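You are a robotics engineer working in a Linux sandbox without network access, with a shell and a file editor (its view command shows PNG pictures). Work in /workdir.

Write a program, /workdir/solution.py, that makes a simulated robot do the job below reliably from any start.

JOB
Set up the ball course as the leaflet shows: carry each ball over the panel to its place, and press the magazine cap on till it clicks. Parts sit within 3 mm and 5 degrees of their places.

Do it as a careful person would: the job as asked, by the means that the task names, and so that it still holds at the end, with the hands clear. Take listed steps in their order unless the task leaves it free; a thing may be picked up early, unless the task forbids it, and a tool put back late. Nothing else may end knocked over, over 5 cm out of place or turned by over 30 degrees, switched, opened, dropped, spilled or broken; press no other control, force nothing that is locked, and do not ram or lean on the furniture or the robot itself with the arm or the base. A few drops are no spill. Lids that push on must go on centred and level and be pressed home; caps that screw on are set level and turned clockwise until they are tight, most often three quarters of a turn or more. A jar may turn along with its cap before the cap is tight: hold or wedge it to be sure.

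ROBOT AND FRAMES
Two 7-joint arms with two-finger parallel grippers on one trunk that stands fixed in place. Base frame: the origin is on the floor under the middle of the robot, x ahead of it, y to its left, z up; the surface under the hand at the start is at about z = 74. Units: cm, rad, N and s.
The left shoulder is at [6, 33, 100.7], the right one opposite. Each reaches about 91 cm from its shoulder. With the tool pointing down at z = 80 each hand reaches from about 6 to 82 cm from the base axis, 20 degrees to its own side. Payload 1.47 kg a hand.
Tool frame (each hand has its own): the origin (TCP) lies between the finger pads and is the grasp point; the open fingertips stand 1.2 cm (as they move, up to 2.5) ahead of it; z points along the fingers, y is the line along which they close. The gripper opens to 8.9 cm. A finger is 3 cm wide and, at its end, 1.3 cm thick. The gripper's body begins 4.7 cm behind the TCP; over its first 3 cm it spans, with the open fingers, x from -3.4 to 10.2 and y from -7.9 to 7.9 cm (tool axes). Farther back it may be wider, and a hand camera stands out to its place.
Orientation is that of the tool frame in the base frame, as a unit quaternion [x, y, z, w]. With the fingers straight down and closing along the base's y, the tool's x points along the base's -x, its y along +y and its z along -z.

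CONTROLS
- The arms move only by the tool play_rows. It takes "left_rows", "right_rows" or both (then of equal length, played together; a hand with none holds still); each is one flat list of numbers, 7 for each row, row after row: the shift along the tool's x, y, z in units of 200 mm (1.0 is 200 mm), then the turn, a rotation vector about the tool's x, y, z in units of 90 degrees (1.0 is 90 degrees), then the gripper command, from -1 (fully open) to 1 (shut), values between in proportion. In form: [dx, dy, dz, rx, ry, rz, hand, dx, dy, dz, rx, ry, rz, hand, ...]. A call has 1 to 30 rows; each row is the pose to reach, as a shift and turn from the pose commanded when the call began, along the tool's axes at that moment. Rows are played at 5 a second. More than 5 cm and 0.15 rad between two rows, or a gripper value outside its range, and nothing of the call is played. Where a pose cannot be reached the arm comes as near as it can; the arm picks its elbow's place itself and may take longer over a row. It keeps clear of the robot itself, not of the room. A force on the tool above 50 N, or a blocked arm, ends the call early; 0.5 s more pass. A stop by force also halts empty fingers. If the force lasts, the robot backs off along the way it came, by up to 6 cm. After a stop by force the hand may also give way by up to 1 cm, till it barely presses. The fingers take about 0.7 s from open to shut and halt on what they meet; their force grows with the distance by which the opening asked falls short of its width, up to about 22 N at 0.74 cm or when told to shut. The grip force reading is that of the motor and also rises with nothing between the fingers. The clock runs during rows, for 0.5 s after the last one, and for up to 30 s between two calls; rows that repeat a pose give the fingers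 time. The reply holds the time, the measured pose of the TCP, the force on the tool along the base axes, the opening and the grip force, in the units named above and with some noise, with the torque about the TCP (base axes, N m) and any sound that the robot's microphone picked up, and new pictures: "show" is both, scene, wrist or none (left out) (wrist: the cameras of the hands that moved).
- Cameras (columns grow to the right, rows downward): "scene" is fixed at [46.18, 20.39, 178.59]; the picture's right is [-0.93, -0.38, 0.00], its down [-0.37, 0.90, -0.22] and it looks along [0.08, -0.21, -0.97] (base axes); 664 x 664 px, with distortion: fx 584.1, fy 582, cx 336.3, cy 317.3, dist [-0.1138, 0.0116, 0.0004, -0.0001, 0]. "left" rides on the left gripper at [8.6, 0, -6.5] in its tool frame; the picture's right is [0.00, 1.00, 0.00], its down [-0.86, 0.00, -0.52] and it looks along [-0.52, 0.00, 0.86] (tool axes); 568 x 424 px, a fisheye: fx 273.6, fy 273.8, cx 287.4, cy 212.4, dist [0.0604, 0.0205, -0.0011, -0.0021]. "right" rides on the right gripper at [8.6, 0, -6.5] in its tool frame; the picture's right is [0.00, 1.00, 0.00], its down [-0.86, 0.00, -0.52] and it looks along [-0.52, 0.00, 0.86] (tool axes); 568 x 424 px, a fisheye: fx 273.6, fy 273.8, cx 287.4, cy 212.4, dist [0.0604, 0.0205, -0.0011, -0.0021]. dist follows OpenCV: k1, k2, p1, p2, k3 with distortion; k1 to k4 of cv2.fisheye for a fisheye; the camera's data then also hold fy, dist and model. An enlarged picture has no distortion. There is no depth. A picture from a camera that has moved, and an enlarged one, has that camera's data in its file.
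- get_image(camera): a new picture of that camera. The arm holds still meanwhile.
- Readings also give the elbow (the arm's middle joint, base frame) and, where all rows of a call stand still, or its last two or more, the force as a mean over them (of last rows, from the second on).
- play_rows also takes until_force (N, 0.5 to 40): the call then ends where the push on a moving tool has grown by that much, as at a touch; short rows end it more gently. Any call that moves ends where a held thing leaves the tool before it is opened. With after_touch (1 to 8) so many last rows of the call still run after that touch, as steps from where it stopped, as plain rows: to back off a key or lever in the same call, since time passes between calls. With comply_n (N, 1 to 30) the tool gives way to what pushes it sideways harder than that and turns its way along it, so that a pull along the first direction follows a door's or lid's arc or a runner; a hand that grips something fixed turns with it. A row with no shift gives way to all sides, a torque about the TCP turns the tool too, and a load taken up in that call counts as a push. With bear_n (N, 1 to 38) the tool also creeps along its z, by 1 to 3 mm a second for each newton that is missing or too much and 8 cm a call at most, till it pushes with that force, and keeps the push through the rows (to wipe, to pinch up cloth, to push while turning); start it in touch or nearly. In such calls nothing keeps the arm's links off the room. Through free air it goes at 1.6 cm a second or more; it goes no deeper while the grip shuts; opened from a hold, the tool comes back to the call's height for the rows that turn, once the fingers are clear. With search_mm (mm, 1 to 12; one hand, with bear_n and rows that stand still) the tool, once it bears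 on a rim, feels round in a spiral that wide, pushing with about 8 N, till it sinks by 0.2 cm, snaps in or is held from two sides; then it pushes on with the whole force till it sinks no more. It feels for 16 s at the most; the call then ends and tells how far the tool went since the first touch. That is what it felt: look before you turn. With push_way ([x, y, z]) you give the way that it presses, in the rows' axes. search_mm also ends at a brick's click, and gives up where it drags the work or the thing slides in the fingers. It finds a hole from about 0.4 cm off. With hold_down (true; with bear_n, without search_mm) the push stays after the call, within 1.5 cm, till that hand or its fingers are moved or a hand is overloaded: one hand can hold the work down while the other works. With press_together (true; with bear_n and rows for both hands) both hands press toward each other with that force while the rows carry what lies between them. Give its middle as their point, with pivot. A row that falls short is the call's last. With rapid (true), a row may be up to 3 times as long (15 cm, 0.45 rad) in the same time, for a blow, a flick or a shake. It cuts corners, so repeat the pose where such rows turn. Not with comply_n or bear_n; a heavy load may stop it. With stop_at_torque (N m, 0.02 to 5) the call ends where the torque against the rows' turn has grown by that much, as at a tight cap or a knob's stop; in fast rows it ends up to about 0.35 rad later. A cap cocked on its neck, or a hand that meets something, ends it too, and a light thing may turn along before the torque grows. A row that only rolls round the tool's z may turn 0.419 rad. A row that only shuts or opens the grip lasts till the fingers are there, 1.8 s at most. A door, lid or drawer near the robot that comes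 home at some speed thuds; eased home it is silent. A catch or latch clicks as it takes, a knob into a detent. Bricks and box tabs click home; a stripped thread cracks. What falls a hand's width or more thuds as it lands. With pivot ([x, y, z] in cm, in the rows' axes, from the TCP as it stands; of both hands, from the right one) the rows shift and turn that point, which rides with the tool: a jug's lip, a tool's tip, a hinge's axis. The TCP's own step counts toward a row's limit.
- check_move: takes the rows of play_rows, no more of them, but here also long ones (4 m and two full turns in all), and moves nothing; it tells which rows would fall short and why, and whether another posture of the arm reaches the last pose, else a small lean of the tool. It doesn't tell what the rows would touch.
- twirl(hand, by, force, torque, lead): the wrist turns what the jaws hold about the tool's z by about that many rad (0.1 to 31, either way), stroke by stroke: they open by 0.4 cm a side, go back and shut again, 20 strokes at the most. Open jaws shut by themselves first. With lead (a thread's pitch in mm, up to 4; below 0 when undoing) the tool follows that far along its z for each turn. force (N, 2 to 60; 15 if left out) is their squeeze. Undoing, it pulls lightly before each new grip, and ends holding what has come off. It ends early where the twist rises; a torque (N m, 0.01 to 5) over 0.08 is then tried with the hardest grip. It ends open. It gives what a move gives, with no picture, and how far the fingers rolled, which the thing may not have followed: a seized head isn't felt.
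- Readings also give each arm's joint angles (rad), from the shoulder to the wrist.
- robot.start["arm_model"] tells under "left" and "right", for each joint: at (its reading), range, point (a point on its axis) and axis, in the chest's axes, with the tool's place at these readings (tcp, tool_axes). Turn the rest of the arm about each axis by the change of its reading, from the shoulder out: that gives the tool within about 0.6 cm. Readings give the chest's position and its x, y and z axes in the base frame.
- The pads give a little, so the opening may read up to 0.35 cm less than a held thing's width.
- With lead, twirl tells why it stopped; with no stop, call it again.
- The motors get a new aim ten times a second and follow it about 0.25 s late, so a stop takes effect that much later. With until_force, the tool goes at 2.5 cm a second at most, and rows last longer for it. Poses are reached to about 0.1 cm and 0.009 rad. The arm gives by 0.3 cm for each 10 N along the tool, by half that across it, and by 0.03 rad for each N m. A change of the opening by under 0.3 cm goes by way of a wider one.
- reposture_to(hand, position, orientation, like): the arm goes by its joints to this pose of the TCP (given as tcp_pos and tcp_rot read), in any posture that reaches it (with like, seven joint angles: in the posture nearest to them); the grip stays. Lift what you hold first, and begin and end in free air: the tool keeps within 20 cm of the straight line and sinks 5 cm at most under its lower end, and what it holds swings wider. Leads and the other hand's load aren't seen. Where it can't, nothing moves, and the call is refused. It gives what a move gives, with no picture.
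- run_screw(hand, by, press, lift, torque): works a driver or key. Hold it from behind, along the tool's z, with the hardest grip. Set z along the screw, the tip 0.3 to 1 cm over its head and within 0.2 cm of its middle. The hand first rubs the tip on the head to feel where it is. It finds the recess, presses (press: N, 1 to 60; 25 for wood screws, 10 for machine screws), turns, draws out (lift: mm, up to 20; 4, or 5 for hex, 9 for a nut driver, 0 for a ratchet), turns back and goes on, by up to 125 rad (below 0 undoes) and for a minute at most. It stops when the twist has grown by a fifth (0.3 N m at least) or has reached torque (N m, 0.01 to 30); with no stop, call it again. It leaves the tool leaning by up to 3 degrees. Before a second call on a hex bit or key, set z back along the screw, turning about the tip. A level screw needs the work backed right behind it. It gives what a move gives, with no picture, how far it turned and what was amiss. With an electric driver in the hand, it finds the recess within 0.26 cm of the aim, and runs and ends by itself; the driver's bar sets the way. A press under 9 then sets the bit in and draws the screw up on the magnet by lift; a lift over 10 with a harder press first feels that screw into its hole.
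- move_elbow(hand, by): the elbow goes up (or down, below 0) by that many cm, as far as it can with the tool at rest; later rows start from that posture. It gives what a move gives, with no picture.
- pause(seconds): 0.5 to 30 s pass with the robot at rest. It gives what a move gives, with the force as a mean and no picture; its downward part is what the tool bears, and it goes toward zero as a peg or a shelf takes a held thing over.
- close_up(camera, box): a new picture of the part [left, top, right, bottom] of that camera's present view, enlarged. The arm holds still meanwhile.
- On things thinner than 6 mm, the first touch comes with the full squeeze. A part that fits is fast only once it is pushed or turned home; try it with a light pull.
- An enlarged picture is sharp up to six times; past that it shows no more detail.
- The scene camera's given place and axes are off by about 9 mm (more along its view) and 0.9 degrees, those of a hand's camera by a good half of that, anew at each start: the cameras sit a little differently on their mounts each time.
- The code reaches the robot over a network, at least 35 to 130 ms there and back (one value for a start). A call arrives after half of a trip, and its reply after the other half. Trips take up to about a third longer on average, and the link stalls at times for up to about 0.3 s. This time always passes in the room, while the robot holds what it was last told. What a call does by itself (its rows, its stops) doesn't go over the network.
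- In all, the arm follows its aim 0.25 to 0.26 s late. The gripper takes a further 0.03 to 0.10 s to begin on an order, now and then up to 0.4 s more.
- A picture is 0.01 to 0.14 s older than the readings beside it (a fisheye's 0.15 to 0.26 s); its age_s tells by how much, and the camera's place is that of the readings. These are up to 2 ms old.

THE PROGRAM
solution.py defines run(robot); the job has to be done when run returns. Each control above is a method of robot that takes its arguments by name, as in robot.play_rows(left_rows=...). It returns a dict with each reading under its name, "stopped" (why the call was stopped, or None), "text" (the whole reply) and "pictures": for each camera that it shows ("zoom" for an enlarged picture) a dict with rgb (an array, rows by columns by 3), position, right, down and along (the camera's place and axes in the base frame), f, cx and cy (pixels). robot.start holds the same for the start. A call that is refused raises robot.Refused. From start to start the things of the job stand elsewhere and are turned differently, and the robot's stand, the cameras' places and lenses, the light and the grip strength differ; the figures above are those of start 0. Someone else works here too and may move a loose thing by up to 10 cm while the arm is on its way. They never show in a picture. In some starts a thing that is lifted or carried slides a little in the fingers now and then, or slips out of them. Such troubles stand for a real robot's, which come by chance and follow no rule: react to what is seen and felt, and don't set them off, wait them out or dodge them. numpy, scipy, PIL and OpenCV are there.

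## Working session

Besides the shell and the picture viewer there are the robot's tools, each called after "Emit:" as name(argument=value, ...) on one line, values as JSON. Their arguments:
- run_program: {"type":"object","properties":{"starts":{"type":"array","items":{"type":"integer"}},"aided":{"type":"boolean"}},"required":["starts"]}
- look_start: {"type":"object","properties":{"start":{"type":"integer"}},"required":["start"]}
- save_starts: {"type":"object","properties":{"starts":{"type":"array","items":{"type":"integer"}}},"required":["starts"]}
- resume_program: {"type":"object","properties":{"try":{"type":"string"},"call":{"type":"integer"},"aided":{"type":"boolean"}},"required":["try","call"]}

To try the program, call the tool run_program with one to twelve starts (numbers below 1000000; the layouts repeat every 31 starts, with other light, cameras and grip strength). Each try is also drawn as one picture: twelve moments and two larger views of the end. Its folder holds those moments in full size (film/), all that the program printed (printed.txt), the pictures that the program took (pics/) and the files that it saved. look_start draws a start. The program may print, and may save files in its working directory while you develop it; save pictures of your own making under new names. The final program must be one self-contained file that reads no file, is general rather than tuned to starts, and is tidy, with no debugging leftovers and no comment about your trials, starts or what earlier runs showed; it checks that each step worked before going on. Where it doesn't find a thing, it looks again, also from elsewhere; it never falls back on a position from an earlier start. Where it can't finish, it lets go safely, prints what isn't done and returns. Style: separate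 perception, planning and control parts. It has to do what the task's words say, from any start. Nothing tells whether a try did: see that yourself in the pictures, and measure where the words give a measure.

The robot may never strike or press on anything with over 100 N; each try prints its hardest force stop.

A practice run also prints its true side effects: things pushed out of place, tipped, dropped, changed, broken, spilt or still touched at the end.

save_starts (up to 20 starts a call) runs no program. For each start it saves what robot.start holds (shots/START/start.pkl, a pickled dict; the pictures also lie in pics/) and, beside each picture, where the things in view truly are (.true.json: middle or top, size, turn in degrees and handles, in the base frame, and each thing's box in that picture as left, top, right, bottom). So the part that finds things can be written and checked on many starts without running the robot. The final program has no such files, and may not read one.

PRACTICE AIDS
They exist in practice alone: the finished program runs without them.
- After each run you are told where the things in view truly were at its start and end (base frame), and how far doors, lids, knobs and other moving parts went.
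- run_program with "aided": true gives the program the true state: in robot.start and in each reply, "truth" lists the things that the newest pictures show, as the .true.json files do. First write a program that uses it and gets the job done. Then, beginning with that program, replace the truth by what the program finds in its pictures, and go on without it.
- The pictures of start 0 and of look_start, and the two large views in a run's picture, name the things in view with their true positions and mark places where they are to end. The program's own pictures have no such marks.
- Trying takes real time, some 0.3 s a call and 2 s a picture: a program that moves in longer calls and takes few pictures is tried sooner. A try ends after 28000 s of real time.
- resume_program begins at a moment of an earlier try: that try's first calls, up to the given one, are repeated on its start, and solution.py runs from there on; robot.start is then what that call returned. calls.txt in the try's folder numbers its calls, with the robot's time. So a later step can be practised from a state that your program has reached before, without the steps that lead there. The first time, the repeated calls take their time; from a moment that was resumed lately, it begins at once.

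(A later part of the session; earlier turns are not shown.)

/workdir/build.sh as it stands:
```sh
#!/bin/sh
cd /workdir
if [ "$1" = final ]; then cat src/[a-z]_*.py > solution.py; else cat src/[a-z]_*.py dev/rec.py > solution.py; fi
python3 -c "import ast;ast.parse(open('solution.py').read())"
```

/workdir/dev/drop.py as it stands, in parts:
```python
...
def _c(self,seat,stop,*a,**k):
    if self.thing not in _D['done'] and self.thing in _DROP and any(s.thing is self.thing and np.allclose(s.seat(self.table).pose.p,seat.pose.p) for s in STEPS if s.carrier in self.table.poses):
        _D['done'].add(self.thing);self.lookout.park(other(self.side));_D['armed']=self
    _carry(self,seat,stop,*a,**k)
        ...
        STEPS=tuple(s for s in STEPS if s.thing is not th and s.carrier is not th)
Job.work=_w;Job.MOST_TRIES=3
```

```bash
cd /workdir; sed -e "s/_D\['done'\].add(self.thing);/_D['n']=_D.get('n',0)+1;_D['n']>=_TIMES and _D['done'].add(self.thing);/" -e "s/Job.MOST_TRIES=3/Job.MOST_TRIES=_TRIES;Job.MOST_CLEARINGS=8/" dev/drop.py > dev/drop2.py; ./build.sh; echo "_ONLY=(TUBE,CAP);_DROP=(CAP,);_ROWS=(7,14);_GAPE=1.0;_TIMES=3;_TRIES=9" >> solution.py; cat dev/drop2.py >> solution.py; python3 -c "import ast;ast.parse(open('solution.py').read())"
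```

```text
(no output)
```

Emit:
run_program(starts=[108,141,143,145,147,149,151,153], aided=true)

```text
start 108: the program ran to its end; ended at 651 s after 321 calls; force stops 0; side effects: none; picture: runs/027_start108/film.png
truly, at the start (base frame, cm): magazine tube middle [79.5, 5.1, 80.1], turned 67.0 degrees; tall ball stand middle [50.3, 43.4, 79.4], turned -131.0 degrees; short ball stand middle [43.7, 20.9, 75.5], turned 53.0 degrees; hurdle plate middle [52.5, 4.8, 79.0], turned -81.0 degrees; practice ball middle [46.0, -26.4, 75.9], turned 153.0 degrees; practice ball middle [55.5, -12.1, 75.9], turned -22.0 degrees; practice ball middle [78.0, -11.2, 75.9], turned 150.0 degrees; practice ball middle [46.9, -16.6, 75.9], turned -73.0 degrees; practice ball middle [47.6, -5.8, 75.9], turned -168.0 degrees; magazine cap middle [60.8, 31.5, 74.9], turned 40.0 degrees; parts rack middle [51.4, 11.7, 75.3], turned -81.0 degrees; ball rack middle [61.5, -23.5, 74.5], turned -90.0 degrees
truly, at the end (base frame, cm): magazine tube middle [65.5, 16.6, 83.7], turned 67.0 degrees; tall ball stand middle [50.3, 43.4, 79.4], turned -131.0 degrees; short ball stand middle [43.7, 20.9, 75.5], turned 53.0 degrees; hurdle plate middle [52.5, 4.8, 79.0], turned -81.0 degrees; practice ball middle [46.0, -26.4, 75.9], turned 153.0 degrees; practice ball middle [55.5, -12.1, 75.9], turned -22.0 degrees; practice ball middle [78.0, -11.2, 75.9], turned 150.0 degrees; practice ball middle [46.9, -16.6, 75.9], turned -73.0 degrees; practice ball middle [47.6, -5.8, 75.9], turned -168.0 degrees; magazine cap middle [61.3, 38.0, 74.9], turned -82.0 degrees
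Setback: the cap slipped out of the fingers.
Setback: the cap slipped out of the fingers.
Setback: the cap lies the other way round.
Setback: the cap slipped out of the fingers.
Setback: the cap lies the other way round.
Setback: the cap slipped out of the fingers.
Setback: the cap lies the other way round.
Setback: the cap slipped out of the fingers.
Setback: the cap lies the other way round.
SKIP cap
The ball course is set up.
real 1428 cpu 303

start 141: the program ran to its end; ended at 349 s after 195 calls; force stops 0; side effects: none; picture: runs/027_start141/film.png
truly, at the start (base frame, cm): magazine tube middle [60.5, 39.0, 80.1], turned -169.0 degrees; tall ball stand middle [38.2, 33.6, 79.4], turned -175.0 degrees; short ball stand middle [56.5, 24.1, 77.4], turned -146.0 degrees; hurdle plate middle [26.3, 18.5, 79.0], turned -100.0 degrees; practice ball middle [42.5, -4.6, 75.9], turned -117.0 degrees; practice ball middle [32.6, 1.5, 75.9], turned -95.0 degrees; practice ball middle [56.0, 3.7, 75.9], turned 96.0 degrees; practice ball middle [38.9, -24.5, 75.9], turned -141.0 degrees; practice ball middle [29.4, -27.6, 75.9], turned -98.0 degrees; magazine cap middle [49.3, 46.2, 74.9], turned -49.0 degrees; parts rack middle [27.5, 25.4, 75.3], turned -100.0 degrees; ball rack middle [41.5, -13.5, 74.5], turned -90.0 degrees; leaflet middle [74.9, 10.2, 87.3], turned -88.0 degrees
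truly, at the end (base frame, cm): magazine tube middle [45.5, 26.6, 83.7], turned 172.0 degrees; tall ball stand middle [38.2, 33.6, 79.4], turned -175.0 degrees; short ball stand middle [56.5, 24.1, 77.4], turned -146.0 degrees; hurdle plate middle [26.3, 18.5, 79.0], turned -100.0 degrees; practice ball middle [42.5, -4.6, 75.9], turned -117.0 degrees; practice ball middle [32.6, 1.5, 75.9], turned -95.0 degrees; practice ball middle [56.0, 3.7, 75.9], turned 96.0 degrees; practice ball middle [38.9, -24.5, 75.9], turned -141.0 degrees; practice ball middle [29.4, -27.6, 75.9], turned -98.0 degrees; magazine cap middle [45.5, 26.6, 89.9], turned -172.0 degrees; parts rack middle [27.5, 25.4, 75.3], turned -100.0 degrees; ring binder middle [67.5, -42.0, 89.9], turned -90.0 degrees
Setback: the cap slipped out of the fingers.
Setback: the cap slipped out of the fingers.
Setback: the cap slipped out of the fingers.
The ball course is set up.
real 870 cpu 150

start 143: the program ran to its end; ended at 651 s after 307 calls; force stops 0; side effects: none; picture: runs/027_start143/film.png
truly, at the start (base frame, cm): magazine tube middle [64.3, 31.0, 80.1], turned -156.0 degrees; tall ball stand middle [65.1, 18.3, 79.4], turned -97.0 degrees; short ball stand middle [33.8, 8.8, 77.4], turned 177.0 degrees; hurdle plate middle [42.0, 14.5, 79.0], turned -104.0 degrees; practice ball middle [42.4, -10.7, 75.9], turned 159.0 degrees; practice ball middle [34.3, -18.8, 75.9], turned 130.0 degrees; practice ball middle [59.4, -37.6, 75.9], turned -160.0 degrees; practice ball middle [45.6, -37.3, 75.9], turned -81.0 degrees; practice ball middle [66.2, 1.6, 75.9], turned -151.0 degrees; magazine cap middle [48.8, 43.1, 74.9], turned 117.0 degrees; ball rack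 middle [51.5, -23.5, 74.5], turned -90.0 degrees; parts rack middle [43.7, 21.3, 75.3], turned -104.0 degrees; ring binder middle [77.5, -52.0, 89.9], turned -90.0 degrees
truly, at the end (base frame, cm): magazine tube middle [55.5, 16.6, 83.7], turned -176.0 degrees; tall ball stand middle [65.1, 18.3, 79.4], turned -97.0 degrees; short ball stand middle [33.8, 8.8, 77.4], turned 177.0 degrees; hurdle plate middle [42.0, 14.5, 79.0], turned -104.0 degrees; practice ball middle [42.4, -10.7, 75.9], turned 159.0 degrees; practice ball middle [34.3, -18.8, 75.9], turned 130.0 degrees; practice ball middle [59.4, -37.6, 75.9], turned -160.0 degrees; practice ball middle [45.6, -37.3, 75.9], turned -81.0 degrees; practice ball middle [66.2, 1.6, 75.9], turned -151.0 degrees; magazine cap middle [49.5, 27.4, 75.4], turned 17.0 degrees
Setback: the cap slipped out of the fingers.
Setback: the cap slipped out of the fingers.
Setback: the cap lies the other way round.
Setback: the cap lies the other way round.
Setback: the cap lies the other way round.
Setback: the cap lies the other way round.
Setback: the cap lies the other way round.
Setback: the cap lies the other way round.
Setback: the cap lies the other way round.
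SKIP cap
The ball course is set up.
real 1453 cpu 382

start 145: the program ran to its end; ended at 481 s after 261 calls; force stops 0; side effects: none; picture: runs/027_start145/film.png
truly, at the start (base frame, cm): magazine tube middle [84.1, 34.8, 80.1], turned 38.0 degrees; tall ball stand middle [69.6, 20.2, 79.4], turned -21.0 degrees; short ball stand middle [74.5, 28.1, 77.4], turned -86.0 degrees; hurdle plate middle [42.7, 9.8, 79.0], turned -85.0 degrees; practice ball middle [54.7, -35.7, 75.9], turned -129.0 degrees; practice ball middle [70.5, -12.6, 75.9], turned -124.0 degrees; practice ball middle [50.2, -5.3, 75.9], turned -57.0 degrees; practice ball middle [74.3, -27.6, 75.9], turned 132.0 degrees; practice ball middle [41.5, -15.6, 75.9], turned -144.0 degrees; magazine cap middle [58.5, 30.0, 74.9], turned 89.0 degrees; parts rack middle [42.1, 16.7, 75.3], turned -85.0 degrees; ball rack middle [56.5, -23.5, 74.5], turned -90.0 degrees
truly, at the end (base frame, cm): magazine tube middle [60.5, 16.5, 83.7], turned 15.0 degrees; tall ball stand middle [69.6, 20.2, 79.4], turned -21.0 degrees; short ball stand middle [74.0, 32.8, 75.5], turned -107.0 degrees; hurdle plate middle [42.7, 9.8, 79.0], turned -85.0 degrees; practice ball middle [54.7, -35.7, 75.9], turned -129.0 degrees; practice ball middle [70.5, -12.6, 75.9], turned -124.0 degrees; practice ball middle [50.2, -5.3, 75.9], turned -57.0 degrees; practice ball middle [74.3, -27.6, 75.9], turned 132.0 degrees; practice ball middle [41.5, -15.6, 75.9], turned -144.0 degrees; magazine cap middle [60.5, 16.5, 89.9], turned -101.0 degrees
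Setback: the cap slipped out of the fingers.
Setback: the cap slipped out of the fingers.
Setback: the cap lies the other way round.
Setback: the cap slipped out of the fingers.
The ball course is set up.
real 1097 cpu 214

start 147: the program ran to its end; ended at 818 s after 445 calls; force stops 0; side effects: none; picture: runs/027_start147/film.png
truly, at the start (base frame, cm): magazine tube middle [54.2, 46.9, 80.1], turned 17.0 degrees; tall ball stand middle [74.0, 28.3, 79.4], turned -46.0 degrees; short ball stand middle [44.3, 41.3, 77.4], turned 93.0 degrees; hurdle plate middle [46.9, 16.8, 79.0], turned -90.0 degrees; practice ball middle [69.8, -29.0, 75.9], turned -165.0 degrees; practice ball middle [48.6, 5.0, 75.9], turned -137.0 degrees; practice ball middle [50.9, -33.2, 75.9], turned 100.0 degrees; practice ball middle [46.3, -16.3, 75.9], turned 115.0 degrees; practice ball middle [55.4, 7.2, 75.9], turned -161.0 degrees; magazine cap middle [62.9, 40.1, 74.9], turned -136.0 degrees; parts rack middle [46.9, 23.8, 75.3], turned -90.0 degrees; ball rack middle [61.5, -18.5, 74.5], turned -90.0 degrees
truly, at the end (base frame, cm): magazine tube middle [65.5, 21.6, 83.7], turned -13.0 degrees; tall ball stand middle [74.0, 28.3, 79.4], turned -46.0 degrees; short ball stand middle [44.3, 41.3, 77.4], turned 93.0 degrees; hurdle plate middle [46.8, 16.8, 79.0], turned -90.0 degrees; practice ball middle [69.8, -29.0, 75.9], turned -165.0 degrees; practice ball middle [48.6, 5.0, 75.9], turned -137.0 degrees; practice ball middle [50.9, -33.2, 75.9], turned 100.0 degrees; practice ball middle [46.3, -16.3, 75.9], turned 115.0 degrees; practice ball middle [55.4, 7.2, 75.9], turned -161.0 degrees; magazine cap middle [63.3, 39.1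, 74.9], turned 129.0 degrees
Setback: the cap slipped out of the fingers.
Setback: the cap lies the other way round.
Setback: stopped in row 4 (left hand): the arm was blocked (hand on something outside); the commanded pose is now the measured one.
Setback: stopped in row 4 (left hand): the arm was blocked (hand on something outside); the commanded pose is now the measured one.
Setback: stopped in row 4 (left hand): the arm was blocked (hand on something outside); the commanded pose is now the measured one.
Setback: stopped in row 4 (left hand): the arm was blocked (hand on something outside); the commanded pose is now the measured one.
Setback: stopped in row 4 (left hand): the arm was blocked (hand on something outside); the commanded pose is now the measured one.
Setback: stopped in row 4 (left hand): the arm was blocked (hand on something outside); the commanded pose is now the measured one.
Setback: stopped in row 4 (left hand): the arm was blocked (hand on something outside); the commanded pose is now the measured one.
SKIP cap
The ball course is set up.
real 1702 cpu 309

start 149: the program ran to its end; ended at 544 s after 235 calls; force stops 0; side effects: none; picture: runs/027_start149/film.png
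truly, at the start (base frame, cm): magazine tube middle [61.4, 35.7, 80.1], turned -121.0 degrees; tall ball stand middle [75.0, 15.7, 79.4], turned 57.0 degrees; short ball stand middle [48.7, -7.5, 77.4], turned -87.0 degrees; hurdle plate middle [53.0, 9.8, 79.0], turned -84.0 degrees; practice ball middle [47.8, -26.3, 75.9], turned 153.0 degrees; practice ball middle [79.5, -28.1, 75.9], turned -65.0 degrees; practice ball middle [48.3, -15.6, 75.9], turned -114.0 degrees; practice ball middle [46.6, -33.0, 75.9], turned -21.0 degrees; practice ball middle [71.2, -40.0, 75.9], turned 167.0 degrees; magazine cap middle [79.2, -2.8, 74.9], turned -178.0 degrees; parts rack middle [52.3, 16.8, 75.3], turned -84.0 degrees; ball rack middle [61.5, -28.5, 74.5], turned -90.0 degrees
truly, at the end (base frame, cm): magazine tube middle [65.5, 11.6, 83.7], turned -142.0 degrees; tall ball stand middle [75.0, 15.7, 79.4], turned 57.0 degrees; short ball stand middle [48.7, -7.5, 77.4], turned -87.0 degrees; hurdle plate middle [53.0, 9.8, 79.0], turned -84.0 degrees; practice ball middle [47.8, -26.3, 75.9], turned 153.0 degrees; practice ball middle [79.5, -28.1, 75.9], turned -65.0 degrees; practice ball middle [48.3, -15.6, 75.9], turned -114.0 degrees; practice ball middle [46.6, -33.0, 75.9], turned -21.0 degrees; practice ball middle [71.2, -40.0, 75.9], turned 167.0 degrees; magazine cap middle [77.6, -0.7, 74.9], turned 101.0 degrees
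Setback: the cap slipped out of the fingers.
Setback: no hand can take the cap to its place.
Setback: no hand can take the cap to its place.
Setback: no hand can take the cap to its place.
Setback: no hand can take the cap to its place.
Setback: no hand can take the cap to its place.
Setback: no hand can take the cap to its place.
Setback: no hand can take the cap to its place.
Setback: no hand can take the cap to its place.
SKIP cap
The ball course is set up.
real 1553 cpu 502

start 151: the program ran to its end; ended at 477 s after 253 calls; force stops 0; side effects: none; picture: runs/027_start151/film.png
truly, at the start (base frame, cm): magazine tube middle [55.9, 28.0, 80.1], turned -161.0 degrees; tall ball stand middle [66.2, 27.9, 79.4], turned 48.0 degrees; short ball stand middle [67.0, 19.5, 75.5], turned 93.0 degrees; hurdle plate middle [42.9, 7.5, 79.0], turned -90.0 degrees; practice ball middle [71.8, -18.1, 75.9], turned -78.0 degrees; practice ball middle [68.3, -9.4, 75.9], turned -167.0 degrees; practice ball middle [43.9, -8.7, 75.9], turned -71.0 degrees; practice ball middle [37.4, -10.6, 75.9], turned -115.0 degrees; practice ball middle [58.9, -34.8, 75.9], turned 18.0 degrees; magazine cap middle [49.6, 42.2, 74.9], turned 131.0 degrees; ball rack middle [51.5, -23.5, 74.5], turned -90.0 degrees; parts rack middle [43.0, 14.5, 75.3], turned -90.0 degrees
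truly, at the end (base frame, cm): magazine tube middle [55.5, 16.5, 83.7], turned -171.0 degrees; tall ball stand middle [66.2, 27.9, 79.4], turned 48.0 degrees; short ball stand middle [67.0, 19.5, 75.5], turned 93.0 degrees; hurdle plate middle [42.9, 7.5, 79.0], turned -90.0 degrees; practice ball middle [71.8, -18.1, 75.9], turned -78.0 degrees; practice ball middle [68.3, -9.4, 75.9], turned -167.0 degrees; practice ball middle [43.9, -8.7, 75.9], turned -71.0 degrees; practice ball middle [37.4, -10.6, 75.9], turned -115.0 degrees; practice ball middle [58.9, -34.8, 75.9], turned 18.0 degrees; magazine cap middle [55.5, 16.5, 89.9], turned -130.0 degrees
Setback: the cap slipped out of the fingers.
Setback: the cap slipped out of the fingers.
Setback: the cap slipped out of the fingers.
Setback: the cap lies the other way round.
The ball course is set up.
real 1127 cpu 213

start 153: the program ran to its end; ended at 673 s after 351 calls; force stops 0; side effects: none; picture: runs/027_start153/film.png
truly, at the start (base frame, cm): magazine tube middle [66.7, 17.7, 80.1], turned 19.0 degrees; tall ball stand middle [40.9, 2.4, 79.4], turned -167.0 degrees; short ball stand middle [31.6, 31.6, 77.4], turned 64.0 degrees; hurdle plate middle [33.0, 6.7, 79.0], turned -84.0 degrees; practice ball middle [46.8, -40.1, 75.9], turned 153.0 degrees; practice ball middle [40.0, -5.0, 75.9], turned -135.0 degrees; practice ball middle [66.4, -23.2, 75.9], turned 179.0 degrees; practice ball middle [59.2, -24.7, 75.9], turned 117.0 degrees; practice ball middle [35.1, -12.1, 75.9], turned 125.0 degrees; magazine cap middle [50.1, 34.3, 74.9], turned 167.0 degrees; parts rack middle [32.2, 13.7, 75.3], turned -84.0 degrees; ball rack middle [46.5, -28.5,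 74.5], turned -90.0 degrees
truly, at the end (base frame, cm): magazine tube middle [50.4, 11.5, 83.7], turned -1.0 degrees; tall ball stand middle [40.9, 2.4, 79.4], turned -167.0 degrees; short ball stand middle [28.6, 35.0, 75.5], turned 60.0 degrees; hurdle plate middle [33.0, 6.7, 79.0], turned -84.0 degrees; practice ball middle [46.8, -40.1, 75.9], turned 153.0 degrees; practice ball middle [40.0, -5.0, 75.9], turned -135.0 degrees; practice ball middle [66.4, -23.2, 75.9], turned 179.0 degrees; practice ball middle [59.2, -24.7, 75.9], turned 117.0 degrees; practice ball middle [35.1, -12.1, 75.9], turned 125.0 degrees; magazine cap middle [50.4, 11.5, 89.9], turned -92.0 degrees; ball rack middle [46.5, -28.5, 74.5], turned -90.0 degrees
Setback: the cap slipped out of the fingers.
Setback: the cap lies the other way round.
Setback: stopped in row 3 (left hand): the arm was blocked (forearm on something outside); the commanded pose is now the measured one.
Setback: stopped in row 30 (left hand): the arm was blocked (forearm on something outside); the commanded pose is now the measured one.
Setback: the cap slipped out of the fingers.
Setback: the cap slipped out of the fingers.
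The ball course is set up.
real 1524 cpu 334
```

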